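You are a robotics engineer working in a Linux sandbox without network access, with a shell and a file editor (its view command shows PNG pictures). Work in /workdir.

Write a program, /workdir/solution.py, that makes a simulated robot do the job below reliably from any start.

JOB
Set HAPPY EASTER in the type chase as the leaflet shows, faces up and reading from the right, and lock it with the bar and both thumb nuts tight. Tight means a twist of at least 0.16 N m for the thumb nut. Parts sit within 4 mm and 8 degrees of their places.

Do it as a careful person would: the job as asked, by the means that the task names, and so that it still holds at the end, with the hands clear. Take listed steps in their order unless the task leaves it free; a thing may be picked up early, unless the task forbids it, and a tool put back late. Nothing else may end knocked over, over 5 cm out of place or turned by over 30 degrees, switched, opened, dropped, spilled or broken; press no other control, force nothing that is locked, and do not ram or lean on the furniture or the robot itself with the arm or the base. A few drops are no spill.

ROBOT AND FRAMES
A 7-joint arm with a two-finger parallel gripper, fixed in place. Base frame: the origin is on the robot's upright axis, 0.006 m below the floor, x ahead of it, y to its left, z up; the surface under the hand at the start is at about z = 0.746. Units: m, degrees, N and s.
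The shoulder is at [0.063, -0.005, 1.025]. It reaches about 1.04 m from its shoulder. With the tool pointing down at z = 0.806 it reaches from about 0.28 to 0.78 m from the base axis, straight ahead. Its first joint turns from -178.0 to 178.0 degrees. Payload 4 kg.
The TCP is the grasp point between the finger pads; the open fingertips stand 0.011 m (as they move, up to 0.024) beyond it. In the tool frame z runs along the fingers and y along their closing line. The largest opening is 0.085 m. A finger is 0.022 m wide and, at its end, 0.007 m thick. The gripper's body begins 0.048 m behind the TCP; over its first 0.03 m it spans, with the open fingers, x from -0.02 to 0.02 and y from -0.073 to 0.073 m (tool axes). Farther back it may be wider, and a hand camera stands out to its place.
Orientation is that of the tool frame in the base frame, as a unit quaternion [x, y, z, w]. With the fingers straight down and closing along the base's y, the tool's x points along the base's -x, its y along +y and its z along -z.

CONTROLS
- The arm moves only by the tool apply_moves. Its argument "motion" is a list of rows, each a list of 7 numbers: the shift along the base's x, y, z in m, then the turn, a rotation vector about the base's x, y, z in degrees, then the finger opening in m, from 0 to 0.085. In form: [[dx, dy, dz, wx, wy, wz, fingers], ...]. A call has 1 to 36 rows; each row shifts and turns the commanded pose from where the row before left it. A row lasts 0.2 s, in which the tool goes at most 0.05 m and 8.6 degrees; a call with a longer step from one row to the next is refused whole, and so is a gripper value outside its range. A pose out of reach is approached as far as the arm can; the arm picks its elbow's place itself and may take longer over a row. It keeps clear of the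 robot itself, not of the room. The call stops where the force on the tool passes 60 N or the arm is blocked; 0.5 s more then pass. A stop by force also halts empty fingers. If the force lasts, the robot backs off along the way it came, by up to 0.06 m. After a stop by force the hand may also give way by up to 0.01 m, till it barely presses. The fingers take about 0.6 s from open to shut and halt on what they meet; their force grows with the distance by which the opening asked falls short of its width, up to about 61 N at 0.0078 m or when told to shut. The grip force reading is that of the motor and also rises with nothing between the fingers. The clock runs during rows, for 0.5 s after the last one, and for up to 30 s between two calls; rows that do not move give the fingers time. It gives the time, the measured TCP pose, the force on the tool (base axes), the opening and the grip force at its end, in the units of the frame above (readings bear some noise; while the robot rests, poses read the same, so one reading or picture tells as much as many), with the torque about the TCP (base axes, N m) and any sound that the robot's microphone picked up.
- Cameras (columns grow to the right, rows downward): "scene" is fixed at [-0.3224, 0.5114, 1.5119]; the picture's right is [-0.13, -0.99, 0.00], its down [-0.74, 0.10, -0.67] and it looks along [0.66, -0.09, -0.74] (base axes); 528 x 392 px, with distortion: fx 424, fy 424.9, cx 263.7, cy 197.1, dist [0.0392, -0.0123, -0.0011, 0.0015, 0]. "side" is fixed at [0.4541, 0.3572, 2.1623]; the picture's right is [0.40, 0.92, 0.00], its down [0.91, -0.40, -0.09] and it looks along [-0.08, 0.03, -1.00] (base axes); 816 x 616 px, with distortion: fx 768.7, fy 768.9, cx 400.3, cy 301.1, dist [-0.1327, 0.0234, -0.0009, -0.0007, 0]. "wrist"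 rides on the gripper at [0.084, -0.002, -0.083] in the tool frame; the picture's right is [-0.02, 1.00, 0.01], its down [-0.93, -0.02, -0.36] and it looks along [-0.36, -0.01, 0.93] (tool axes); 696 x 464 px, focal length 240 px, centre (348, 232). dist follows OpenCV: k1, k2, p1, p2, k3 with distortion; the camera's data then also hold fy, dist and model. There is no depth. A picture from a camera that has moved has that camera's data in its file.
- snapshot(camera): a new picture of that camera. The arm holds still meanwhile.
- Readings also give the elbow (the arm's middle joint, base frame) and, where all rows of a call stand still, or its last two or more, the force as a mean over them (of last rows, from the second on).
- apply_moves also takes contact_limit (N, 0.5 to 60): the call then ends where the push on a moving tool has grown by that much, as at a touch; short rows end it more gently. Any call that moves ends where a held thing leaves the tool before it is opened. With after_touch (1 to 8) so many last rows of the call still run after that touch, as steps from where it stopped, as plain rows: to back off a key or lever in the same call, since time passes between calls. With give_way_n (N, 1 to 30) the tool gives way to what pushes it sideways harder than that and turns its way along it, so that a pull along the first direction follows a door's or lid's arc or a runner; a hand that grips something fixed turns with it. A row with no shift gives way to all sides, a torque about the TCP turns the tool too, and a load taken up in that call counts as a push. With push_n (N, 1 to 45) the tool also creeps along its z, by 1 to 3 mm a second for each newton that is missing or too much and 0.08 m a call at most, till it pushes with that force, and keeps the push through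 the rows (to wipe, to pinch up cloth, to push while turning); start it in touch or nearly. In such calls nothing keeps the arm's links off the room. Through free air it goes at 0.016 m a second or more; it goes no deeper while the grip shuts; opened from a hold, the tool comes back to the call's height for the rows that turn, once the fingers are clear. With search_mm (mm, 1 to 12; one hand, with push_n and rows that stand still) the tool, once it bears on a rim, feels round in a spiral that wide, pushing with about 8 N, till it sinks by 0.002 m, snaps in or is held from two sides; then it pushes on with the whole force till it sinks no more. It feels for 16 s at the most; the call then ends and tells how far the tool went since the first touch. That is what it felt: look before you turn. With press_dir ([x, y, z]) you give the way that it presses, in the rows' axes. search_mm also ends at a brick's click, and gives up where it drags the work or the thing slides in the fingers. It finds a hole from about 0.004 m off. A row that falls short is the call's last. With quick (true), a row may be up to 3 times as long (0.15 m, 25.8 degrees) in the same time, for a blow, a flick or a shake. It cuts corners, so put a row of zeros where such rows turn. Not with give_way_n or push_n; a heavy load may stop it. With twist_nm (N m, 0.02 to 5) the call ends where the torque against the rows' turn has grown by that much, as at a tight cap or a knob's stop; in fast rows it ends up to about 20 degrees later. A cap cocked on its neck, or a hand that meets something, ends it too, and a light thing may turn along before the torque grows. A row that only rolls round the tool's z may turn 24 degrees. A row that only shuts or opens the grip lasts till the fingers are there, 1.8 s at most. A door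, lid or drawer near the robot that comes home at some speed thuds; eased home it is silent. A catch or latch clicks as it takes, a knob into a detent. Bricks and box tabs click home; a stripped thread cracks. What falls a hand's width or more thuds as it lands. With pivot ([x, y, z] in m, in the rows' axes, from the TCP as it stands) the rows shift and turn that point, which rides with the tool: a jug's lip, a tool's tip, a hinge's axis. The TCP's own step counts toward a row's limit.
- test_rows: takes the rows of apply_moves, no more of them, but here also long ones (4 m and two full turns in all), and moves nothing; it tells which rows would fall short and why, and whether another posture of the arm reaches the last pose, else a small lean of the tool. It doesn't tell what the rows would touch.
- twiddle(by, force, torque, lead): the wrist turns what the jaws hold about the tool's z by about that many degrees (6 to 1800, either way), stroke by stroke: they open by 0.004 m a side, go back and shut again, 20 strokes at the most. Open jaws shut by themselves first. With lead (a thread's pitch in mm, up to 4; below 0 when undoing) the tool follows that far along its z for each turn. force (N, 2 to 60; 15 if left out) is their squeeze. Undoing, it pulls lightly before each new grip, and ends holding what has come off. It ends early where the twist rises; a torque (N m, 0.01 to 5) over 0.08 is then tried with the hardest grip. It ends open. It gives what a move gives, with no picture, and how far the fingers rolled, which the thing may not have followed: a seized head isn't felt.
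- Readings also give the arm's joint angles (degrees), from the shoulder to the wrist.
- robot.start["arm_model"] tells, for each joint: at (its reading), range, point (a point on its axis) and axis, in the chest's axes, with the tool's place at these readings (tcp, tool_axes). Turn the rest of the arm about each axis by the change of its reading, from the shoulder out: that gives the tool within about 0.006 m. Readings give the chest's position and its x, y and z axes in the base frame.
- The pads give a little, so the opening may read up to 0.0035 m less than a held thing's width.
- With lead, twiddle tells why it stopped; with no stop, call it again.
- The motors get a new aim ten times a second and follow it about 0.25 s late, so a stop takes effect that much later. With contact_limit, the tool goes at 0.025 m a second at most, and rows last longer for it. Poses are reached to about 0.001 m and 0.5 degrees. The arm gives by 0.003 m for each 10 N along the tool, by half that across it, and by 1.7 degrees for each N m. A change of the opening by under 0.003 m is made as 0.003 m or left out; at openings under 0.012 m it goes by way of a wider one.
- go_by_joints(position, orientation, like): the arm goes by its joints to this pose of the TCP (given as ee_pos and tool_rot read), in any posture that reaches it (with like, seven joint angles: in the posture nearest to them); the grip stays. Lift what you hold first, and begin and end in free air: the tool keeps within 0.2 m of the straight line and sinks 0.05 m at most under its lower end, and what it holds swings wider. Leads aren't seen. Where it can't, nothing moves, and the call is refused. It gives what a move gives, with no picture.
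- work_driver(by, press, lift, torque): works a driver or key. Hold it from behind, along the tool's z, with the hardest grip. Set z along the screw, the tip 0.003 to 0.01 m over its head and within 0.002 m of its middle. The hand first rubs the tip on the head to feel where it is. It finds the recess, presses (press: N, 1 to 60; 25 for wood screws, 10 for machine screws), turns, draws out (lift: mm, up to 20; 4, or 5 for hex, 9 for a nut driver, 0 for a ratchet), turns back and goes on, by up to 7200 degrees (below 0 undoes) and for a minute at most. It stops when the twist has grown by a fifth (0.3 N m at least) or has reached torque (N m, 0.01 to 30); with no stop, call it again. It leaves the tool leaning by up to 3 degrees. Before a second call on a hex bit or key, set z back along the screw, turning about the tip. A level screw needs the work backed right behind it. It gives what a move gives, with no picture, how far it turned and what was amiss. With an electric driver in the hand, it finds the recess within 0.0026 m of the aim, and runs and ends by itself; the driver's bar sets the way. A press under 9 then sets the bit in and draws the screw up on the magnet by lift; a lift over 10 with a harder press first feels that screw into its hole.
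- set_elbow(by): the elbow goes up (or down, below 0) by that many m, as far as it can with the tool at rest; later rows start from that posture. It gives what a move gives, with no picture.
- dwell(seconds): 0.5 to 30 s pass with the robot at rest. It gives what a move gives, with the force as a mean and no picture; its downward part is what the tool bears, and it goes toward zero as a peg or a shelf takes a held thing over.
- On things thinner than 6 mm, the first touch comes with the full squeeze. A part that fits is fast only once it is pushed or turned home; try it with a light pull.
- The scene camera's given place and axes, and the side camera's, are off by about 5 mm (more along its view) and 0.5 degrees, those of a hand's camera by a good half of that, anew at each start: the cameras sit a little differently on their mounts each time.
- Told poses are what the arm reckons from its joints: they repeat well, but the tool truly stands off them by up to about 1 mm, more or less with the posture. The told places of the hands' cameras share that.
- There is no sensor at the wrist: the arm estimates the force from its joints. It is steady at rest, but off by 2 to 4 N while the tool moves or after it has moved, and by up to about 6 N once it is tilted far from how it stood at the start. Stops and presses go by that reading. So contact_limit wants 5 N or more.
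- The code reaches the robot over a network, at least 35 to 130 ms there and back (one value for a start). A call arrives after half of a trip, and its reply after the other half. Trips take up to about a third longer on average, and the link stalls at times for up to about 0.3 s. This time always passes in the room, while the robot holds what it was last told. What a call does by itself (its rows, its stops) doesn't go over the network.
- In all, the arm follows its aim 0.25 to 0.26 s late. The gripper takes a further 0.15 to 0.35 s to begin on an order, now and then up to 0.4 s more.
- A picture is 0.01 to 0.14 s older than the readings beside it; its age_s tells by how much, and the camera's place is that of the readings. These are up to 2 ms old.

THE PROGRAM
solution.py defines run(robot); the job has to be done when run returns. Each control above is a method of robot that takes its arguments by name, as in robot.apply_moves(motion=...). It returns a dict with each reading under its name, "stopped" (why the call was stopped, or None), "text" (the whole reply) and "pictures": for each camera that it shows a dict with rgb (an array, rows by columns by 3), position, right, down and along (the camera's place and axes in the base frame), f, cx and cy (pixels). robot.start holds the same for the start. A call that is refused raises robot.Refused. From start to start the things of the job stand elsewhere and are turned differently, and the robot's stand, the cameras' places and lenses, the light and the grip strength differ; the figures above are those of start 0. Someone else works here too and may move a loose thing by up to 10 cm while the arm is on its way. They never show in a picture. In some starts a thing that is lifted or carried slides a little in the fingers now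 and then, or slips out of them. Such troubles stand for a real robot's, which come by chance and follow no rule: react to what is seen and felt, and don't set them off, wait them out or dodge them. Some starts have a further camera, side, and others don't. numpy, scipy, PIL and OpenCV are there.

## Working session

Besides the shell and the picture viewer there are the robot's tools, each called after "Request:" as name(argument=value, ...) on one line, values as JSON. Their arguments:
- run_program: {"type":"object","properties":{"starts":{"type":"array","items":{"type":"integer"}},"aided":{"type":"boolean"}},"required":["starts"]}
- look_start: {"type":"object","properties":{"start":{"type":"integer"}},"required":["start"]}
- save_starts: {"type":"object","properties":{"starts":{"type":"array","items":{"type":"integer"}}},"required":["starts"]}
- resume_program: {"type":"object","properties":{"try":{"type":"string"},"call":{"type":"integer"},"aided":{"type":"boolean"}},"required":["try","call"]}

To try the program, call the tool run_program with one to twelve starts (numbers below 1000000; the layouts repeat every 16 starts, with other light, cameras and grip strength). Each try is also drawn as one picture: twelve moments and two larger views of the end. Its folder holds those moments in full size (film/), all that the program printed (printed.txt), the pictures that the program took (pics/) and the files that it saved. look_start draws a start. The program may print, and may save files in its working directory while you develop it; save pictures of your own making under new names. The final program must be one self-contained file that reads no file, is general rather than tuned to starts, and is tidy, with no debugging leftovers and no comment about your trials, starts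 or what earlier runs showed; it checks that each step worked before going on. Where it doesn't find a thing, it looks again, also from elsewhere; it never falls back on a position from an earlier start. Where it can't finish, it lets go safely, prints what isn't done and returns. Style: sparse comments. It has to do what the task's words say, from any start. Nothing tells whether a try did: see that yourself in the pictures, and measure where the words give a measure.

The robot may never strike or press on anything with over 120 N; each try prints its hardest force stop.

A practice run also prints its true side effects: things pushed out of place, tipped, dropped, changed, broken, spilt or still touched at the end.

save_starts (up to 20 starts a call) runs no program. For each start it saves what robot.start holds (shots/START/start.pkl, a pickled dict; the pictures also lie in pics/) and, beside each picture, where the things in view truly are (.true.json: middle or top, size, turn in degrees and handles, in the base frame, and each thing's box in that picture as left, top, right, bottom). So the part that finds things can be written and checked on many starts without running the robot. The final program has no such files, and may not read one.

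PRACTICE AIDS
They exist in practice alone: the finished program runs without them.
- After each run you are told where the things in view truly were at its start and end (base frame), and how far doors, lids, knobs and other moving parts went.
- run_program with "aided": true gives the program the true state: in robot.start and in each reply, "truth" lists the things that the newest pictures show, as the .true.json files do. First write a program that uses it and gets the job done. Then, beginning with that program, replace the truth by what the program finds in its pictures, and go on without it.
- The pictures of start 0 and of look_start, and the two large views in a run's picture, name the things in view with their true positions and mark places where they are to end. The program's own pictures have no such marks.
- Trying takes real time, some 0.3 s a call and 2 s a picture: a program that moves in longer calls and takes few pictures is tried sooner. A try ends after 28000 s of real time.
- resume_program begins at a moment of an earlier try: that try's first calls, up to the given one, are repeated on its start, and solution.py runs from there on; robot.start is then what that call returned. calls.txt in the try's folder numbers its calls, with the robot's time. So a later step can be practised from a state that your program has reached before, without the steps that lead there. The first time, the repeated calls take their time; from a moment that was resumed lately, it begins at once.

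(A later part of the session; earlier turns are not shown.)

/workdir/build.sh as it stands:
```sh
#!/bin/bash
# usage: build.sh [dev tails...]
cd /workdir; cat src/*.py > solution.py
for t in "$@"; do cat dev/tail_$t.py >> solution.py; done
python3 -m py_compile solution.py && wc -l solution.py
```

```bash
cd /workdir && cat src/40_parts.py src/50_arm.py
```

```text
# ---------------------------------------------------------------- the parts, in mm at scale 1

DEPTH, SHOULDER, TYPE_HIGH = 24.0, 20.8, 23.3
WIDTHS = {"daisy": 15.45, "egg": 18.0, "H": 20.25, "A": 20.25, "P": 18.0, "Y": 19.6, "E": 16.85, "S": 16.6,
          "T": 19.0, "R": 19.6, "B": 18.0, "N": 20.25}
SIZES = {"chase": (230.4, 95.2, 23.0), "bar": (222.0, 24.0, 12.0), "nut": (22.6, 22.6, 20.0),
         "block": (20.0, 20.0, 20.0), **{kind: (width, DEPTH, TYPE_HIGH) for kind, width in WIDTHS.items()}}
STUD_X, STUD_TOP, BAR_TOP, NUT_NECK = 100.0, 23.0, 12.0, 9.5
WALL_X, WALL_Y, WALL_TOP = 64.8, 37.3, 9.0
PLATE, BOARD = 4.0, 8.0

# The leaflet's rows, each from the right, with the side of the bar that it stands on.
ROWS = ((1, ("daisy", "H", "A", "P", "P", "Y", "daisy")), (-1, ("E", "A", "S", "T", "E", "R", "egg")))

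# Outlines of the faces as x y pairs in tenths of a mm; a bar begins a hole.
FACES = {
    "daisy": "37 -21 56 -19 65 -8 65 8 56 19 37 21 45 39 39 52 25 60 11 58 0 43 -11 58 -25 60 -39 52 -45 39 -37 21 "
             "-56 19 -65 8 -65 -8 -56 -19 -37 -22 -45 -39 -39 -52 -25 -60 -11 -58 0 -43 11 -58 25 -60 39 -52 45 -39 "
             "| 6 -10 -6 -10 -12 0 -6 10 6 10 12 0",
    "egg": "-16 95 -37 80 -57 48 -69 10 -71 -25 -63 -60 -42 -86 -15 -96 15 -96 42 -86 63 -60 71 -25 69 10 57 48 "
           "37 80 16 95 | -35 -29 -49 -25 -49 -11 -35 -7 -27 -18 | 4 -29 -10 -25 -10 -11 4 -7 12 -18 | 43 -29 "
           "29 -25 29 -11 43 -7 51 -18",
    "H": "-21 20 -21 52 -8 52 -8 94 -89 94 -89 52 -75 52 -75 -52 -89 -52 -89 -94 -8 -94 -8 -52 -21 -52 -21 -20 "
         "21 -20 21 -52 8 -52 8 -94 89 -94 89 -52 75 -52 75 52 89 52 89 94 8 94 8 52 21 52 21 20",
    "A": "-90 -93 2 -93 2 -52 -14 -52 -10 -32 30 -32 34 -52 18 -52 18 -93 90 -93 90 -51 76 -51 48 53 64 53 64 93 "
         "-36 93 -74 -51 -90 -51 | -2 -3 10 49 24 -3",
    "P": "-20 -93 76 -93 76 -52 62 -52 62 52 76 52 76 93 -14 93 -41 89 -62 75 -74 54 -76 31 -69 4 -51 -16 -23 -26 "
         "9 -26 9 -52 -20 -52 | 9 55 9 13 -12 14 -22 25 -22 43 -12 54",
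    "Y": "-57 -92 54 -92 54 -50 25 -50 25 -12 70 54 86 54 86 92 -5 92 -5 54 4 54 -13 30 -30 54 -18 54 -18 92 -85 92 "
         "-85 54 -71 54 -28 -12 -28 -50 -57 -50",
    "E": "-71 -93 71 -93 71 -51 57 -51 57 51 71 51 71 93 -70 93 -70 20 -39 20 -33 53 3 53 3 22 -23 22 -23 -19 3 -19 "
         "3 -53 -33 -53 -40 -14 -71 -14",
    "S": "-68 32 -30 32 -20 51 -1 60 15 55 16 40 0 31 -23 25 -43 15 -59 1 -68 -19 -71 -40 -66 -61 -53 -78 -35 -90 "
         "-13 -94 9 -93 27 -86 40 -77 45 -92 71 -92 71 -29 30 -29 22 -52 2 -61 -14 -56 -16 -41 0 -32 24 -25 44 -17 "
         "59 -1 68 19 70 40 65 62 53 79 34 90 12 94 -5 93 -22 87 -34 76 -41 90 -68 90",
    "T": "-56 -93 56 -93 56 -52 27 -52 27 53 45 53 51 18 82 18 82 93 -82 93 -82 18 -51 18 -45 53 -27 53 -27 -52 "
         "-56 -52",
    "R": "-86 -94 -42 -94 -24 -84 -16 -66 -8 -32 0 -20 18 -18 18 -52 4 -52 4 -94 86 -94 86 -52 70 -52 70 52 86 52 "
         "86 94 -12 94 -44 88 -64 70 -70 46 -62 20 -40 2 -56 -12 -66 -50 -86 -52 | 18 54 18 18 -6 20 -16 30 -16 44 "
         "-6 54",
    "B": "-32 92 -65 73 -76 43 -71 18 -58 1 -72 -16 -78 -42 -65 -75 -32 -93 78 -94 78 -53 62 -53 62 52 78 52 78 94 "
         "| 9 55 9 19 -12 19 -23 38 -12 55 | 9 -15 9 -54 -15 -54 -27 -34 -15 -15",
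    "N": "-90 53 -73 53 -73 -94 -15 -94 39 10 39 -52 23 -52 23 -94 89 -94 89 -52 73 -52 73 54 89 54 89 94 13 94 "
         "-41 -9 -41 53 -25 53 -25 94 -90 94",
}


@functools.lru_cache(None)
def face_loops(kind):
    return [np.array(loop.split(), float).reshape(-1, 2) / 10 for loop in FACES[kind].split("|")]


@functools.lru_cache(None)
def shape_of(kind):
    """A part's prisms. Its origin is in the middle of its foot; the chase's is on top of its plate."""
    x, y, z = np.array(SIZES[kind]) / [2, 2, 1]
    if kind == "chase":
        half = np.array([(WALL_X, WALL_Y), (WALL_X, 12.7), (76.5, 12.7), (76.5, 46.6)])
        wall = np.vstack([half, half[::-1] * [-1, 1]])
        return [Prism([rectangle(x, y)], -0.2, 0, step=4),
                *(Prism([wall * side], 0, WALL_TOP, dark=True, step=3) for side in (1, -1))]
    if kind == "bar":
        holes = [circle(3.8, side * STUD_X, 12)[::-1] for side in (1, -1)]
        return [Prism([rectangle(x, y), *holes], 0, z, step=3)]
    if kind == "nut":
        return [Prism([circle(x), circle(3.25, 0, 12)[::-1]], NUT_NECK, z), Prism([circle(7)], 0, NUT_NECK)]
    if kind == "block":
        return [Prism([rectangle(x, y)], 0, z)]
    return [Prism([rectangle(x, y)], 0, SHOULDER), Prism(face_loops(kind), SHOULDER, z, dark=True)]


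class Part:
    def __init__(self, kind, pose, scale):
        self.kind, self.pose, self.scale = kind, pose, scale
        self.shape = shape_of(kind)
        self.size = np.array(SIZES[kind]) * MM * scale
        self.box = self.size * [[-0.5, -0.5, 0], [0.5, 0.5, 1]]
        self.share = 0.0

    @property
    def centre(self):
        return apply(self.pose, self.box.mean(0))

    @property
    def tilt(self):
        return angle_between(self.pose[:3, 2], Z)

    def outline(self):
        return apply(self.pose, corners(self.box))

    def at(self, pose):
        return Part(self.kind, pose, self.scale)

    def upright(self):
        return self.at(shift(self.centre) @ turn(Z, bearing(self.pose[:3, 0])) @ shift(-self.box.mean(0)))

    def fitted(self, views, spread, reaches=(5, 3, 2, 1.5), hidden_by=()):
        """This part moved onto its edges; spread is the doubt in its shift (mm), turn (degrees) and size (%)."""
        def changed(state):
            scale = self.scale * (1 + state[6:] / 100) if len(state) > 6 else self.scale
            return nudged(middle, state) @ shift(-self.box.mean(0) * scale / self.scale), scale

        def place(state, view):
            pose, scale = changed(state)
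            return pose @ scaled(scale), view.pose

        middle = self.pose @ shift(self.box.mean(0))
        sightings = [(self.shape, view, view.without(hidden_by, self), place) for view in views]
        state, share, count = fit_edges(sightings, spread, reaches)
        part = Part(self.kind, *changed(state))
        part.share = share * min(1, count / 25)
        return part

    def slid(self, views, offsets):
        """This part at the one of many shifts that puts it best on edges."""
        scores = np.mean([edge_scores(self.shape, self.pose @ scaled(self.scale), offsets, view) for view in views], 0)
        part = self.at(shift(offsets[scores.argmax()]) @ self.pose)
        part.share = scores.max()
        return part


def best_of(parts, count=1):
    return sorted(parts, key=lambda part: -part.share)[:count]


# ---------------------------------------------------------------- the arm

ROOT = np.array([0.06, 0.0, 1.025])
UPPER_ARM, FOREARM, HAND_LENGTH = 0.4208, 0.3143, 0.3095
DOWN = turn(X, 180)


def posture(poses):
    """With the elbow on top: the wrist's distance from the shoulder, and the last three joint angles."""
    arm = origin(poses) - HAND_LENGTH * poses[..., :3, 2] - ROOT
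    stretch = np.linalg.norm(arm, axis=-1, keepdims=True)
    side = unit(np.cross(Z, arm))
    out = (UPPER_ARM ** 2 - FOREARM ** 2 + stretch ** 2) / (2 * stretch)
    elbow = unit(arm) * out + np.cross(unit(arm), side) * np.sqrt(np.maximum(UPPER_ARM ** 2 - out ** 2, 0))
    hinge = np.cross(arm - elbow, poses[..., :3, 2])
    roll = bearing(vector(-dot(hinge, poses[..., :3, 1]), dot(hinge, poses[..., :3, 0])))
    return stretch[..., 0], angle_between(hinge, side), angle_between(arm - elbow, poses[..., :3, 2]), roll


def reachable(poses):
    stretch, swivel, bend, roll = posture(poses)
    return (stretch > 0.262) & (stretch < 0.718) & (swivel < 85) & (bend > 8) & (bend < 108) & (abs(roll) < 168)


def from_stance(stance):
    """A hand pose from azimuth, radius and height, its twist, and its lean outward and to the left."""
    azimuth, radius, z, twist, outward, left = np.moveaxis(np.asarray(stance, float), -1, 0)
    return (shift(*ROOT[:2], z) @ turn(Z, azimuth) @ shift(radius, 0, 0) @ turn(vector(left, -outward, 0))
            @ turn(Z, twist) @ DOWN)


def to_stance(pose):
    azimuth = bearing(origin(pose) - ROOT)
    local = turn(Z, -azimuth) @ shift(*-ROOT[:2], 0) @ pose
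    lean = unit(local[..., :2, 2]) * angle_between(local[..., :3, 2], -Z)[..., None]
    twist = bearing((turn(vector(-lean[..., 1], lean[..., 0], 0)) @ local)[..., :3, 0])
    roll = posture(pose)[3]
    return vector(azimuth, local[..., 0, 3], local[..., 2, 3], roll + wrap(twist - roll), lean[..., 0], lean[..., 1])


def effort(a, b):
    """About how many rows it takes from one stance to another."""
    change = b - a
    way = np.linalg.norm(change[..., :3] * vector(np.radians(np.maximum(a, b)[..., 1]), 1, 1), axis=-1)
    spin = np.hypot(change[..., 0] + change[..., 3], np.linalg.norm(change[..., 4:], axis=-1))
    return np.maximum(way / 0.045, spin / 8)


def gap(a, b):
    return np.r_[(origin(b) - origin(a)) / MM, rotation_vector(a, b)]


def straight(a, b, step=0.049):
    count = 1 + int(max(distance(a, b) / step, swing(a, b) / 8.4))
    return [nudged(a, gap(a, b) * (i + 1) / count) for i in range(count)]


class Arm:
    def __init__(self, robot):
        self.robot, self.opening, self.correction = robot, OPEN, np.eye(4)
        self.note(robot.start, afresh=True)
        self.sample = self.look()
        self.mount = inverse(self.pose) @ self.sample.told

    def note(self, reply, afresh=False):
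        self.pose = shift(reply["ee_pos"])
        self.pose[:3, :3] = Rotation.from_quat(reply["tool_rot"]).as_matrix()
        self.stance, roll = to_stance(self.pose), reply["joint angles"][6]
        self.stance[3] = roll + wrap(self.stance[3] - roll)
        self.width, self.force = reply["width"], np.array(reply["force"])
        if afresh or reply["stopped"]:
            self.aim, self.readings = self.pose, 0
        return reply

    def follow(self, poses, rest=0, **options):
        """Go through some poses; returns why the arm stopped early, if it did."""
        poses = np.array([self.aim, *(p for a, b in zip([self.aim, *poses], poses) for p in straight(a, b))])
        steps = np.c_[np.diff(origin(poses), axis=0), rotation_vector(poses[:-1], poses[1:])].round(6).tolist()
        rows = [step + [self.opening] for step in steps + [[0.0] * 6] * rest]
        self.aim = poses[-1]
        for first in range(0, len(rows), 36):
            reply = self.note(self.robot.apply_moves(motion=rows[first:first + 36], **options))
            if reply["stopped"]:
                return reply["stopped"]
            if "out of reach" in reply["text"]:
                self.note(reply, afresh=True)
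                return "a pose is out of reach"
        return None

    def go(self, poses, rest=1, **options):
        """A move through free air. Where such moves end tells where the commanded pose lies."""
        stopped = self.follow(poses, rest, **options)
        if stopped:
            raise Mishap(stopped)
        self.readings = 1 if distance(self.aim, self.pose) > 2 * MM or swing(self.aim, self.pose) > 1.5 else self.readings + 1
        self.aim = nudged(self.aim, gap(self.aim, self.pose) / min(self.readings, 4))
        if distance(self.pose, poses[-1]) > 10 * MM or swing(self.pose, poses[-1]) > 5:
            raise Mishap("the arm fell short of a pose")

    def glide(self, pose, step=0.015, **options):
        self.go(straight(self.aim, pose, step), **options)

    def feel(self, pose, step=3 * MM, limit=7):
        """Go slowly towards a pose; returns whether something was touched on the way."""
        return self.follow(straight(self.aim, pose, step), contact_limit=limit) is not None

    def fingers(self, opening):
        self.opening = float(np.clip(opening, 0, OPEN))
        self.follow([self.aim], rest=2)

    def look(self):
        picture = self.robot.snapshot(camera="wrist")["pictures"]["wrist"]
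        return View(picture, self.pose, self.width, self.correction)
```

```bash
cd /workdir && cat src/60_map.py src/65_terrain.py src/80_look.py
```

```text
# ---------------------------------------------------------------- maps of the table, on a grid about the shoulder

CELL, GRID = 2 * MM, 1101


def cell_of(points):
    return (points[..., :2] - ROOT[:2]) / CELL + GRID // 2


def point_of(cells, z):
    return vector(*((np.asarray(cells) - GRID // 2) * CELL + ROOT[:2]).T, z)


def level(z):
    return shift(*ROOT[:2], z)


def overlaid(view, other, image, z):
    """An image from another view, as this one would see it if it all lay at one height."""
    return warped(image, other.homography(level(z)) @ inverse(view.homography(level(z))), view.free.shape)


def matched_heights(view, others):
    """For each pixel the height at which the other views match it, and infinity where they don't."""
    def mean(image):
        return cv2.blur(image, (5, 5))

    grey, *greys = (np.ascontiguousarray(tones(v.rgb)[..., 0]) for v in [view, *others])
    masks = [cv2.erode(other.free, disc(3), borderValue=0) for other in others]
    middle = mean(grey)
    variance = mean(grey * grey) - middle ** 2 + 8
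    levels = view.eye[2] - 1 / np.arange(0.8, 7.5, 0.07)
    scores = []
    for z in levels:
        total, count = 0, 0
        for other, image, mask in zip(others, greys, masks):
            image, seen = overlaid(view, other, image, z), overlaid(view, other, mask, z)
            centre = mean(image)
            likeness = (mean(grey * image) - middle * centre) / np.sqrt(variance * (mean(image * image) - centre ** 2 + 8))
            total, count = total + np.maximum(likeness, 0.2) * seen, count + seen
        scores.append(cv2.blur(total / np.maximum(count, 2), (3, 3)))
    scores = np.array(scores)
    best = np.clip(scores.argmax(0), 1, len(levels) - 2)
    below, peak, above = (np.take_along_axis(scores, best[None] + i, 0)[0] for i in (-1, 0, 1))
    best = best + np.clip((above - below) / np.maximum(4 * peak - 2 * below - 2 * above, 1e-6), -1, 1)
    return np.float32(np.where((peak > 0.66) & (view.free > 0), np.interp(best, np.arange(len(levels)), levels), np.inf))


def looks_flat(view, others, z):
    own, agree, count = tones(view.rgb), 0, 0
    for other in others:
        seen = overlaid(view, other, other.free, z).astype(int)
        difference = np.linalg.norm(own - tones(overlaid(view, other, other.rgb, z)), axis=2)
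        agree, count = agree + seen * (cv2.blur(difference, (3, 3)) < 8 + 0.12 * own[..., 0]), count + seen
    return (agree >= 2) & (agree >= 0.6 * count)


def measure_clutter(views):
    """The table's height, and a map of how far things rise over it."""
    views = [view.halved for view in views]
    nearby = [sorted(views, key=lambda other: distance(view.pose, other.pose))[1:] for view in views]
    matched = [matched_heights(view, others[:4]) for view, others in zip(views, nearby)]
    counts, edges = np.histogram(matched, np.arange(0.6, 0.9, MM))
    table = edges[np.argmax(ndimage.gaussian_filter1d(counts * 1.0, 3))]
    depths = [np.float32(np.where(np.isinf(z) & looks_flat(view, others[:10], table), table, z))
              for view, others, z in zip(views, nearby, matched)]
    size = GRID // 3
    rise, standing = np.zeros((size, size), np.float32), True
    for height in np.arange(0.03, 0.34, 0.008):
        seen, passed, hits = np.zeros((3, size, size), int)
        for view, depth in zip(views, depths):
            z = view.rectified(np.where(view.free, depth + 1, 0), level(table + height), size, 3 * CELL, cv2.INTER_NEAREST)
            seen += z > 0
            passed += (z > 0) & (z - 1 < table + height - 0.012)
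            hits += abs(z - 1 - table - height) < 0.007
        standing &= (seen >= 3) & (passed <= 0.12 * seen)
        rise[standing | ((hits >= 3) & (hits > passed))] = height
    return table, cv2.resize(rise, (GRID, GRID), interpolation=cv2.INTER_NEAREST)


def mosaic(views, z):
    """The table's colours from above, and how much each place stands out from what is round it."""
    total = 0
    for view in views:
        rgb = cv2.medianBlur(view.rgb, 3)
        window = min(2 * int(0.04 * view.f / (view.eye[2] - z)) + 1, 151)
        contrast = np.linalg.norm(tones(rgb) - tones(cv2.medianBlur(rgb, window)), axis=2)
        steep = -unit(view.rays(np.moveaxis(np.indices(view.free.shape)[::-1], 0, 2)))[..., 2]
        weight = cv2.erode(view.free, disc(6)) * np.maximum(steep - 0.45, 0) ** 2
        layers = np.dstack([rgb, np.minimum(contrast / 50, 1), np.ones_like(contrast)]) * weight[..., None]
        total += view.rectified(np.float32(layers), level(z), GRID, CELL)
    return total[..., :3] / (total[..., 4:] + 1e-6), total[..., 3] / (total[..., 4] + 0.02)


def stamp(image, points, value, grow=0):
    """Raise a map to a value under the outline of some points, grown by some cells."""
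    hull = cv2.convexHull(np.int32(np.round(cell_of(points))))
    (x0, y0), (x1, y1) = np.maximum(hull.min(0)[0] - grow, 0), hull.max(0)[0] + grow + 1
    patch = image[y0:y1, x0:x1]
    mask = cv2.dilate(cv2.fillConvexPoly(np.zeros(patch.shape, np.uint8), np.int32(hull - (x0, y0)), 1), disc(grow)) > 0
    patch[mask] = np.maximum(patch[mask], value)
    return image


def clearance(heights, poses, points):
    """For each pose, how far some points that ride with it stay above a map."""
    gaps = [np.zeros(0)]
    for first in range(0, len(poses), 200):
        moved = apply(np.asarray(poses[first:first + 200]), points)
        gaps.append(np.min(moved[..., 2] - pick(heights, cell_of(moved)), 1))
    return np.concatenate(gaps)


class Terrain:
    """The table with its mat and boards, and whatever else stands on it."""

    def __init__(self, table, rise, colours):
        self.table, self.rise = table, rise
        red, green, blue = np.moveaxis(colours, 2, 0)
        mat = cv2.morphologyEx(np.uint8(green > 1.15 * red + 3), cv2.MORPH_CLOSE, disc(2))
        warm = red - blue > np.percentile((red - blue)[(mat == 0) & (red > 40)], 35) + 25
        self.boards = cv2.dilate(cv2.morphologyEx(cv2.medianBlur(np.uint8(warm), 21), cv2.MORPH_OPEN, disc(16)), disc(5))
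        self.mat = mat

    def floor(self, points):
        return self.table + pick(self.boards, cell_of(points)) * BOARD * MM

    def account_for(self, part):
        near = stamp(np.zeros_like(self.mat), part.outline(), 1, 12) > 0
        self.rise[near & (self.rise < 0.06)] = 0

    def heights(self, parts):
        heights = self.table + np.maximum(self.rise, self.boards * np.float32(BOARD * MM))
        for part in parts:
            stamp(heights, part.outline(), part.outline()[:, 2].max())
        return heights

    def route(self, start, goal, points):
        """Hand poses from one stance to another: as low and direct as keeps some points of the hand clear."""
        heights = self.table + np.maximum(cv2.dilate(self.rise, disc(3)), 0.038)
        plans = []
        for lift, radius, early in itertools.product((0, 0.012, 0.025, 0.045, 0.08, 0.13, 0.2, 0.3),
                                                     (None, 0.62, 0.54, 0.46, 0.38, 0.32), (None, True, False)):
            stops = np.array([start, start, start, start, goal, goal, goal, goal])
            stops[1:-1, 2] = max(start[2], goal[2]) + lift
            if radius:
                stops[2:-2, 1] = radius
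            if early is not None:
                stops[3:5, 3:] = (goal if early else start)[3:]
            plans.append((effort(stops[:-1], stops[1:]).sum() + 150 * lift, stops))
        for _, stops in sorted(plans, key=lambda plan: plan[0]):
            legs = [np.linspace(a, b, 2 + int(effort(a, b)))[1:] for a, b in zip(stops[1:-2], stops[2:-1]) if np.any(a != b)]
            way = np.vstack([stops[1], *legs])
            poses = from_stance(np.vstack([way, (way[1:] + way[:-1]) / 2]))
            stretch, swivel, bend, _ = posture(poses[1:])
            if np.all((stretch > 0.252) & (stretch < 0.728) & (bend < 114) & (swivel < 100)):
                if clearance(heights, poses, points).min() > 0:
                    return from_stance(np.vstack([way[int(way[0, 2] == start[2]):], goal]))
        raise Mishap("there is no clear way for the hand")


# ---------------------------------------------------------------- looking

SIGHT_LINES = np.array([Z] + [apply(turn(Z, side) @ turn(Y, slant), Z) for slant in (18, 36, 52) for side in range(0, 360, 40)])


class Scout:
    """Moves the hand's camera about and keeps track of where things are."""

    def __init__(self, arm):
        self.arm, self.terrain, self.chase = arm, None, None
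        self.loose, self.fixed, self.views = [], [], []

    def everything(self, but=None):
        return [part for part in self.loose + self.fixed if part is not but]

    def heights(self, but=None):
        return self.terrain.heights([self.chase, *self.everything(but)])

    def travel(self, pose, load=np.zeros((0, 3))):
        arm = self.arm
        points = np.vstack([hand_points(arm.width), hand_points(max(arm.opening, 0.01))[::5], load])
        arm.go(self.terrain.route(arm.stance, to_stance(pose), points), rest=2)

    def overview(self, azimuth):
        """Pictures from two arcs high over the table."""
        arm, views = self.arm, []
        sweep = azimuth + around(60, 12) * (1 if arm.stance[0] < azimuth else -1)
        arm.glide(raised(arm.aim, ROOT[2] + 0.11 - arm.stance[2]), 0.04)
        for stance in ([(a, 0.35, ROOT[2] + 0.12, 0, 3, 0) for a in sweep]
                       + [(a, 0.5, ROOT[2] + 0.085, 0, 19, 0) for a in sweep[::-1]]):
            arm.go(from_stance(np.linspace(arm.stance, stance, 2 + int(effort(arm.stance, stance)))[1:]), rest=2)
            views.append(arm.look())
        return views

    def look_at(self, target, slant_cost, reach=0.14, width=0.03, twists=around(150, 30), leans=(0, 18, 34)):
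        """A picture of a point from the handiest place; slant_cost rates each of the SIGHT_LINES."""
        arm = self.arm
        twist, lean, line, far = lattice(twists, leans, np.arange(len(SIGHT_LINES)), (1, 1.25, 1.6, 2.1, 2.8)).T
        sight = SIGHT_LINES[np.int32(line)]
        poses = from_stance(vector(bearing(target - ROOT), 0, 0, twist, lean, 0))
        poses[:, :3, 3] = target + sight * (reach * far)[:, None] - poses[:, :3, :3] @ origin(arm.mount)
        room = cv2.distanceTransform(np.pad(arm.sample.free, 1), cv2.DIST_L2, 3)
        room = pick(room, arm.sample.project(apply(inverse(poses @ arm.mount), target), np.eye(4)))
        cost = slant_cost[np.int32(line)] + effort(arm.stance, to_stance(poses)) + 35 * far + abs(lean) / 10
        fit = reachable(poses) & (room > arm.sample.f * width / (reach * far)) & np.isfinite(cost)
        heights = self.terrain.table + np.maximum(cv2.dilate(self.terrain.rise, disc(10)) + 0.01, 0.042)
        points = hand_points(OPEN)
        arm.opening = OPEN
        for i in sorted(np.flatnonzero(fit), key=cost.__getitem__):
            beam = target + np.outer(np.linspace(0.04, reach * far[i], 20), sight[i])
            if (clearance(heights, poses[i:i + 1], points)[0] > 0
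                    and np.all(beam[:, 2] > self.terrain.table + pick(self.terrain.rise, cell_of(beam)) - 0.02)):
                self.travel(poses[i])
                self.views.append(arm.look())
                return self.views[-1]
        return None

    def calibrate(self, views):
        """Find how the camera truly sits on the hand, from pictures of the chase with the hand turned every way."""
        def place(state, view):
            return nudged(chase.pose, state) @ scaled(chase.scale + state[6] / 100), view.told @ nudged(np.eye(4), state[7:])

        chase, upright = self.chase, angle_between(SIGHT_LINES, Z)
        for twist, leans in ((0, (0, 15)), (75, (-28, -15)), (150, (0,)), (150, (25, 15)), (0, (-25, -15)),
                             (-75, (0,)), (-150, (-30, -15)), (-150, (0,))):
            self.look_at(origin(chase.pose), abs(upright - 25) / 3, 0.17, 0.045, twist + around(15, 15), leans)
        sightings = [(chase.shape, view, view.free, place) for view in self.views + views_on(chase.centre, views, 12)]
        state, share, _ = fit_edges(sightings, [4, 4, 4, 0.05, 0.05, 1, 2, 3, 3, 3, 0.3, 0.3, 0.3], (14, 10, 8, 6, 4, 3, 2, 2, 1.5))
        if share < 0.45:
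            raise Mishap("the pictures of the chase do not agree")
        self.arm.correction = nudged(np.eye(4), state[7:])
        self.chase = Part("chase", nudged(chase.pose, state), float(np.mean(chase.scale)) + state[6] / 100).upright()
        self.terrain.table = origin(self.chase.pose)[2] - PLATE * MM
        for view in self.views + views:
            view.correct(self.arm.correction)
        return share
```

```bash
cd /workdir && cat src/70_find.py dev/tail_log.py dev/tail_exp1.py dev/util.py dev/clutter.py dev/pic.py
```

```text
# ---------------------------------------------------------------- finding parts in pictures

def peaks(image, radius, least):
    """Cells of the local maxima, highest first."""
    rows, columns = np.nonzero((image >= cv2.dilate(image, np.ones((2 * radius + 1,) * 2))) & (image > least))
    return np.c_[columns, rows][np.argsort(-image[rows, columns])]


def pattern_poses(image, pattern, z, count):
    """Where on a map a pattern of weights, given in mm, fits best."""
    cells = np.moveaxis(np.meshgrid(around(130, CELL / MM), around(130, CELL / MM)), 0, 2)
    best, turns = np.zeros((2, *image.shape), np.float32)
    for yaw in range(0, 180, 4):
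        inside, outside = pattern(*np.moveaxis(abs(cells @ turn(Z, yaw)[:2, :2]), 2, 0))
        score = cv2.filter2D(image, -1, inside / inside.sum() - outside / outside.sum())
        turns[score > best] = yaw
        best = np.maximum(best, score)
    return [shift(point_of(cell, z)) @ turn(Z, pick(turns, cell)) for cell in peaks(best, 6, 0.01)[:count]]


def views_on(point, views, count):
    seeing = [view for view in views if view.sees(point + corners(span(*[(-12, 12)] * 3))).all()]
    return sorted(seeing, key=lambda view: np.linalg.norm(view.eye - point))[:count]


def find_chase(views, colours, table):
    def pattern(x, y):
        walls = (x < 75) & (y < 45) & ((y > 36) | (x > 63) & (y > 12))
        return walls, (y < 44) & (x > 82) & (x < 106) | (y < 32) & (x < 58)

    found = []
    dark_strips = cv2.morphologyEx(np.log(colours[..., 1] + 30), cv2.MORPH_BLACKHAT, disc(6))
    for pose in pattern_poses(dark_strips, pattern, table + PLATE * MM, 6):
        near = views_on(origin(pose), views, 8)
        found.append(Part("chase", pose, 1.0).fitted(near, [4, 4, 3, 0, 0, 3, 5], (5, 4, 3, 2, 2)))
    if not found or best_of(found)[0].share < 0.35:
        return None
    chase = best_of(found)[0]
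    label = lattice(around(25, 2), [-42], [WALL_TOP]) * MM * chase.scale
    redness = tones(colours)[..., 1]
    return chase.at(max((chase.pose, chase.pose @ turn(Z, 180)), key=lambda p: pick(redness, cell_of(apply(p, label))).sum()))


def find_bar(views, contrast, table, scale):
    def pattern(x, y):
        return (x < 108 * scale) & (y < 10), (x < 128 * scale) & (y < 30) & ((y > 18) | (x > 117 * scale))

    found = []
    for pose in pattern_poses(contrast, pattern, table + 6 * MM, 8):
        near = views_on(origin(pose), views, 8)
        offsets = lattice(around(10, 2.5), around(8, 2), around(6, 3)) * MM @ pose[:3, :3].T
        if near:
            guesses = [Part("bar", pose @ turn(Z, yaw), scale).slid(near, offsets) for yaw in around(3, 1.5)]
            found.append(best_of(guesses)[0].fitted(near, [4, 4, 4, 4, 4, 2], (5, 4, 3, 2, 1.5)))
    return best_of(found, 3)


def blobs(contrast):
    smooth = cv2.GaussianBlur(contrast, (0, 0), 3.5)
    xx, yy, xy = (cv2.Sobel(smooth, -1, *order, scale=-3) for order in ((2, 0), (0, 2), (1, 1)))
    return (xx + yy) / 2 - np.hypot((xx - yy) / 2, xy)


@functools.lru_cache(None)
def face_templates():
    """Every face at every ten degrees in 1 mm pixels: its name, its pattern and its extent."""
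    names, patterns, masks = list(itertools.product(FACES, range(0, 360, 10))), [], []
    for kind, yaw in names:
        def drawn(loops):
            canvas = np.zeros((31 * 8, 31 * 8), np.float32)
            cv2.fillPoly(canvas, [np.int32(loop @ turn(Z, -yaw)[:2, :2] * 8 + 124) for loop in loops], 1)
            return cv2.GaussianBlur(cv2.resize(canvas, (31, 31), interpolation=cv2.INTER_AREA), (0, 0), 0.6).ravel()

        dark, mask = drawn(face_loops(kind)), drawn([rectangle(WIDTHS[kind] / 2, DEPTH / 2)]) > 0.5
        patterns.append(unit((dark[mask].mean() - dark) * mask))
        masks.append(mask)
    return names, np.float32(patterns).T, np.float32(masks).T


def face_guesses(middle, normal, view, scale):
    """Blocks whose face may be the one that looks along a normal near a point."""
    names, patterns, masks = face_templates()
    step = MM * float(np.mean(scale))
    plane = shift(middle + normal * 11 * MM) @ turn(unit(np.cross(Z, normal)), angle_between(Z, normal))
    patch = cv2.resize(view.rectified(view.rgb, plane, 2 * 55, step / 2), (55, 55), interpolation=cv2.INTER_AREA)
    patch = np.log(np.float32(patch[..., 0]) + 20)
    windows = np.lib.stride_tricks.sliding_window_view(patch - patch.mean(), (31, 31)).reshape(-1, 31 * 31)
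    spread = windows ** 2 @ masks - (windows @ masks) ** 2 / masks.sum(0)
    scores = windows @ patterns / np.sqrt(np.maximum(spread, 0) + 2)
    best = scores.max(0).reshape(len(FACES), -1)
    best = (best * (best >= np.roll(best, 1, 1)) * (best >= np.roll(best, -1, 1))).ravel()
    for i in np.argsort(-best)[:8]:
        row, column = divmod(scores[:, i].argmax(), 25)
        pose = plane @ shift(vector(column - 12, row - 12, -TYPE_HIGH) * step) @ turn(Z, names[i][1])
        guess = Part(names[i][0], pose, scale)
        guess.share = best[i]
        yield guess, view


def face_likeness(block, view):
    """The part of the block's pattern of dark and light that the picture's colours bear out."""
    plane = block.pose @ scaled(block.scale) @ shift(0, 0, TYPE_HIGH * MM)
    eye = apply(inverse(plane), view.eye)
    relief = eye[:2] / max(eye[2], 0.02) * (TYPE_HIGH - SHOULDER)
    dark, extent = np.zeros((2, 360, 360), np.float32)
    for depth in np.linspace(0, 1, 6):
        cv2.fillPoly(dark, [np.int32((loop + relief * depth) * 10 + 180) for loop in face_loops(block.kind)], 1)
    cv2.fillPoly(extent, [np.int32((rectangle(WIDTHS[block.kind] / 2 - 0.5, 11.3) + relief) * 10 + 180)], 1)
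    dark, extent = (cv2.resize(a, (120, 120), interpolation=cv2.INTER_AREA) for a in (dark, extent))
    inside = (extent > 0.5) & (view.rectified(view.free, plane, 120, 0.3 * MM) > 0)
    if inside.sum() < 1500:
        return 0.0
    wanted = cv2.GaussianBlur(dark, (0, 0), 0.6 * np.linalg.norm(eye) / view.f / (0.3 * MM))[inside]
    colours = view.rectified(view.rgb, plane, 120, 0.3 * MM)[inside] + 10.0
    terms = np.c_[np.log(colours), colours / 100, np.ones(len(wanted))]
    left = wanted - terms @ np.linalg.lstsq(terms, wanted, rcond=None)[0]
    return (1 - left.var() / wanted.var()) * (np.cov(wanted, colours[:, 0])[0, 1] < 0)


def settled(part, views, others):
    """The part fitted once more, as standing straight if it nearly does."""
    if part.tilt > 5:
        return part
    return part.upright().fitted(views, [1, 1, 1, 0, 0, 0 if part.kind == "nut" else 2], (3, 2, 1.5), others)


def read_block(middle, normals, views, scale, others):
    """The best match for a block near a point, with its face along one of some normals."""
    def facing(normal):
        return sorted(views, key=lambda v: -dot(unit(v.eye - middle), normal) ** 3 / np.linalg.norm(v.eye - middle))

    guesses = [guess for normal in normals for guess in face_guesses(middle, normal, facing(normal)[0], scale)]
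    found = []
    for guess, view in sorted(guesses, key=lambda g: -g[0].share)[:6 + len(normals) // 2]:
        sight = unit(apply(guess.pose, guess.size * Z) - view.eye)
        lean = 4 if len(normals) == 1 else 12
        block = guess.slid(views, np.outer(around(14, 1) * MM, sight))
        block = settled(block.fitted(views, [2, 2, 2, lean, lean, 6], (5, 4, 3, 2, 1.5), others), views, others)
        block.share = (block.share + 2 * np.mean([face_likeness(block, v) for v in facing(block.pose[:3, 2])[:2]])) / 3
        found.append(block)
    return best_of(found)[0]


def search_body(middle, body, turns, spread, views, others):
    """The best match for a plain body near a point, turned in one of some ways."""
    offsets = lattice(around(10, 2), around(10, 2), around(7.5, 2.5)) * MM
    small = [view.halved for view in views]
    guesses = [body.at(shift(middle) @ way @ shift(-body.box.mean(0))).slid(small, offsets) for way in turns]
    return best_of([guess.fitted(views, spread, (6, 5, 4, 3, 2, 1.5), others) for guess in best_of(guesses, 3)])[0]


# ================= dev only: recording
import pickle as _pickle, time as _time, traceback as _tb
np.set_printoptions(precision=2, suppress=True, linewidth=200)
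_LOG = open("log.txt", "w", buffering=1) if "_REPLAY" not in globals() else None
_CALLS = []
def log(*a):
    print(f"[{len(_CALLS) - 1}]", *[round(float(x), 3) if isinstance(x, (float, np.floating)) else x for x in a], file=_LOG)
def show(T):
    return "(%.1f %.1f %.1f yaw %.1f tilt %.1f)" % (*origin(T) / MM, bearing(T[:3, 0]), angle_between(T[:3, 2], Z))
class _Recorder:
    def __init__(self, robot):
        self._r, self.start, self.Refused = robot, robot.start, robot.Refused
        self._keep("start", {}, robot.start)
    def _keep(self, name, kw, reply):
        r = dict(reply)
        r["pictures"] = {c: {k: v for k, v in p.items() if k != "rgb"} for c, p in (r.get("pictures") or {}).items()}
        _CALLS.append((name, kw, r))
        if r.get("stopped") or name not in ("apply_moves", "snapshot", "start") or any(w in r["text"] for w in ("sound", "heard", "reach", "short")):
            log("  ", name, {k: v for k, v in kw.items() if k != "motion"}, r["text"].split("time_s")[0].strip()[:400].replace("\n", " | "), r.get("force"), r.get("sound", ""))
    def __getattr__(self, name):
        def call(**kw):
            reply = getattr(self._r, name)(**kw)
            self._keep(name, kw, reply)
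            return reply
        return call
def _recorded(body):
    def run(robot):
        t0 = _time.time()
        try:
            body(_Recorder(robot))
        except Exception:
            log(_tb.format_exc()); print("CRASH", _tb.format_exc()[-300:])
        finally:
            log("real", _time.time() - t0, "cpu", _time.process_time())
            if _LOG: _pickle.dump(_CALLS, open("calls.pkl", "wb"))
    return run

def _exp(robot):
    arm = Arm(robot); sc = Scout(arm); p = robot.start["pictures"]["scene"]
    aim = np.array(p["position"]) + np.array(p["along"]) * (.75 - p["position"][2]) / p["along"][2]
    V = sc.overview(bearing(aim - ROOT))
    T = list({(t["name"], tuple(t["centre"])): t for c in _CALLS for t in c[2].get("truth", [])}.values())
    table, rise = measure_clutter(V); colours, _ = mosaic(V, table + .01); sc.terrain = Terrain(table, rise, colours)
    c = [t for t in T if "chase" in t["name"]][0]
    sc.chase = Part("chase", shift(*c["centre"][:2], c["foot_top_z"][0] + .004) @ turn(Z, c["yaw"]), 1.0).fitted(views_on(np.array(c["centre"]), V, 8), [4, 4, 3, 0, 0, 3, 5], (5, 4, 3, 2, 2))
    share = sc.calibrate(V)
    log("cal", share, len(sc.views), gap(np.eye(4), arm.correction), "err", (origin(sc.chase.pose)[:2] - c["centre"][:2]) / MM, (sc.terrain.table - c["foot_top_z"][0]) / MM, sc.chase.scale * .232 / c["size"][0])
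    for t in sorted(T, key=lambda t: bearing(np.array(t["centre"]))):
        if "block" in t["name"] and (t["tilt"] > 3 or t["name"] == "letter s block"):
            m = np.array(t["centre"])
            try:
                v = sc.look_at(m, angle_between(SIGHT_LINES, Z) * .7, .125)
                w = sc.look_at(m, np.maximum(38 - angle_between(SIGHT_LINES, v.eye - m), 0) * 2, .14)
                log(t["name"], t["tilt"], [(round(np.linalg.norm(x.eye - m), 2), round(angle_between(x.eye - m, Z))) for x in (v, w)])
            except Exception as e: log(t["name"], repr(e))
run = _recorded(_exp)
import os
os.environ['OMP_NUM_THREADS']=os.environ['OPENBLAS_NUM_THREADS']='1'
import sys,glob,os,time,json,pickle; sys.path.insert(0,'/workdir')
for _f in sorted(glob.glob('/workdir/src/*.py')): exec(compile(open(_f).read(),_f,'exec'))
import geo
from geo import grid,zoom,loadpic,truth,start
np.set_printoptions(precision=4,suppress=True,linewidth=170)
def mount_of(s):
    st=start(s); H=shift(st['ee_pos']); H[:3,:3]=Rotation.from_quat(st['tool_rot']).as_matrix()
    return inverse(H)@View(st['pictures']['wrist']).told
def views_of(run,s):
    M=mount_of(s); out=[]
    for f in sorted(glob.glob(f'/workdir/runs/{run}_start{s}/pics/*wrist.png'))[1:]:
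        p=loadpic(f); out.append(View(p,View(p).told@inverse(M)))
    return out
def true_pose(t):
    return shift(*t['centre'][:2],t['foot_top_z'][0])@turn(Z,t['yaw'])
def draw(view,items,k=1,im=None):
    im=cv2.resize(view.rgb,None,fx=k,fy=k,interpolation=cv2.INTER_CUBIC) if im is None else im
    for shape,pose in items:
        P,_,_,dark=visible_edges(shape,apply(np.linalg.inv(pose),view.eye))
        for q,d in zip(view.project(apply(pose,P)),dark):
            if abs(q).max()<2000: cv2.circle(im,tuple(np.int32(((q+.5)*k-.5)*16)),12,(0,255,255) if d else (255,0,255),-1,cv2.LINE_AA,4)
    return im
def record(run):
    """calls of a run, and pic(i) -> picture dict of call i"""
    d=run if '/' in run else '/workdir/runs/'+run
    C=pickle.load(open(d+'/calls.pkl','rb'))
    F=sorted(glob.glob(d+'/pics/*wrist.png'),key=lambda f:int(os.path.basename(f).split('_')[0]))
    files=dict(zip([i for i,c in enumerate(C) if 'wrist' in c[2]['pictures']],F))
    def pic(i): return dict(C[i][2]['pictures']['wrist'],rgb=cv2.imread(files[i])[:,:,::-1].copy())
    pic.files=files
    return C,pic
def kind_of(n): return n.split()[1].upper() if "letter" in n else n.split()[0] if "ornament" in n else n.split()[1]
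from dev.util import *
ims=[]
for s in map(int,sys.argv[2:]):
    V=views_of(sys.argv[1],s)
    if sys.argv[1]!='004': V=V[1:23]
    t=time.time(); table,rise=measure_clutter(V); t1=time.time(); rgb,sal=mosaic(V,table+.013)
    ch=[t for t in truth(s) if 'chase' in t['name']][0]
    print(s,round(table,4),ch['foot_top_z'][0],round(t1-t,1),round(time.time()-t1,1))
    M=cv2.getRotationMatrix2D((550,550),bearing(np.array(ch['centre'])-ROOT)-90,1)
    f=lambda im:cv2.resize(cv2.warpAffine(im,M,(GRID,GRID))[::-1][20:560,70:1030],None,fx=.62,fy=.62,interpolation=cv2.INTER_AREA)
    h=cv2.applyColorMap(np.uint8(rise/.34*255),cv2.COLORMAP_TURBO)[...,::-1]
    ims+=[f(np.uint8(rgb)),f(np.where(rise[...,None]>0,h,np.uint8(rgb*.6))),f(np.uint8(np.dstack([sal]*3)*255))]
grid(ims,3,'v/a.jpg')
from dev.util import *
C,pic=record(sys.argv[1]); ims=[]
for a in sys.argv[2:]:
    i=max(k for k in pic.files if k<=int(a)); im=pic(i)['rgb']; cv2.putText(im,str(i),(5,455),0,.7,(255,255,0),2); ims.append(im)
grid(ims,min(2,len(ims)),'/workdir/v/a.jpg')
```

```bash
cd /workdir && python3 -m dev.clutter 013 7 && cat geo.py | head -60 && cat runs/013_start7/log.txt && ls runs/013_start7
```

```text
7 0.726 0.73 14.9 1.0
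import numpy as np, cv2, pickle, json, glob
def K(p): return np.array([[p['f'],0,p['cx']],[0,p.get('fy',p['f']),p['cy']],[0,0,1.]])
def Rm(p): return np.array([p['right'],p['down'],p['along']],float)
def ray(p,uv):
    uv=np.array(uv,float).reshape(-1,1,2)
    n=cv2.undistortPoints(uv,K(p),np.array(p.get('dist',np.zeros(5)),float)).reshape(-1,2)
    return np.c_[n,np.ones(len(n))]@Rm(p)
def onz(p,uv,z):
    d=ray(p,uv); o=np.array(p['position'])
    return o+d*((z-o[2])/d[:,2])[:,None]
def proj(p,P):
    c=(np.array(P,float).reshape(-1,3)-p['position'])@Rm(p).T
    return cv2.projectPoints(c,np.zeros(3),np.zeros(3),K(p),np.array(p.get('dist',np.zeros(5)),float))[0].reshape(-1,2)
def tri(obs):
    A=np.zeros((3,3));b=np.zeros(3)
    for p,uv in obs:
        d=ray(p,uv)[0];d/=np.linalg.norm(d);M=np.eye(3)-np.outer(d,d);A+=M;b+=M@p['position']
    return np.linalg.solve(A,b)
def start(s): return pickle.load(open(f'/workdir/shots/{s}/start.pkl','rb'))
def truth(s):
    seen={}
    for f in sorted(glob.glob(f'/workdir/shots/{s}/pics/*.true.json')):
        for t in json.load(open(f))['things']: seen[(t['name'],tuple(t['centre']))]=t
    return list(seen.values())
def ortho(p,o,ex,ey,w,h,res):
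    u=(np.arange(int(w/res))-(int(w/res)-1)/2)*res; v=(np.arange(int(h/res))-(int(h/res)-1)/2)*res
    U,V=np.meshgrid(u,-v); P=np.array(o)+U[...,None]*np.array(ex)+V[...,None]*np.array(ey)
    q=proj(p,P.reshape(-1,3)).reshape(*U.shape,2).astype(np.float32)
    return cv2.remap(p['rgb'],q[...,0],q[...,1],cv2.INTER_CUBIC)
def grid(ims,n,name,rgb=True):
    ims=[np.ascontiguousarray(i) for i in ims]
    ims=[cv2.cvtColor(i,cv2.COLOR_GRAY2BGR) if i.ndim==2 else (i[:,:,::-1] if rgb else i) for i in ims]
    H=max(i.shape[0] for i in ims);W=max(i.shape[1] for i in ims)
    ims=[np.pad(i,((0,H-i.shape[0]),(0,W-i.shape[1]),(0,0))) for i in ims]
    while len(ims)%n: ims.append(ims[0]*0)
    cv2.imwrite(name,np.vstack([np.hstack(ims[i:i+n]) for i in range(0,len(ims),n)]))
def zoom(p,x0,y0,x1,y1,k):
    im=p['rgb'] if isinstance(p,dict) else p
    return cv2.resize(im[y0:y1,x0:x1],None,fx=k,fy=k,interpolation=cv2.INTER_CUBIC)
def loadpic(f):
    p={k:(np.array(v) if isinstance(v,list) else v) for k,v in json.load(open(f[:-4]+'.json')).items()}
    p['rgb']=cv2.imread(f)[:,:,::-1].copy(); p['file']=f; return p
[62] cal 0.884 8 [ 3.38  0.75 -9.58 -0.13  0.08  0.08] err [ 0.31 -0.02] 2.205 1.002
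[66] letter s block 0 [(np.float64(0.13), 2), (np.float64(0.15), 34)]
[66] real 76.437 cpu 18.064
calls.pkl
calls.txt
film
film.png
log.txt
pics
printed.txt
solution.py
```

View /workdir/v/a.jpg

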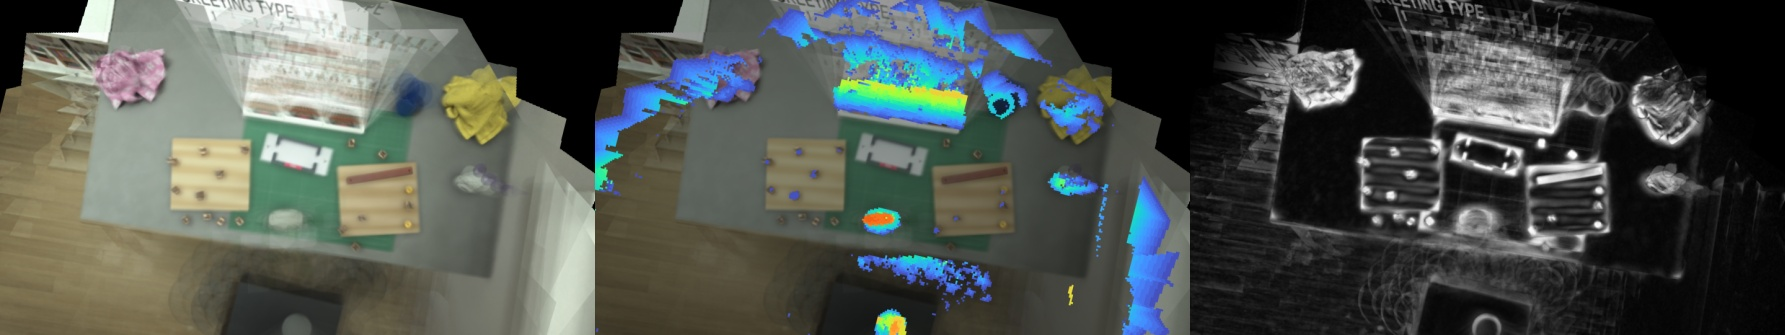

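```bash
cd /workdir && ./build.sh log exp1
```

```text
1087 solution.py
```

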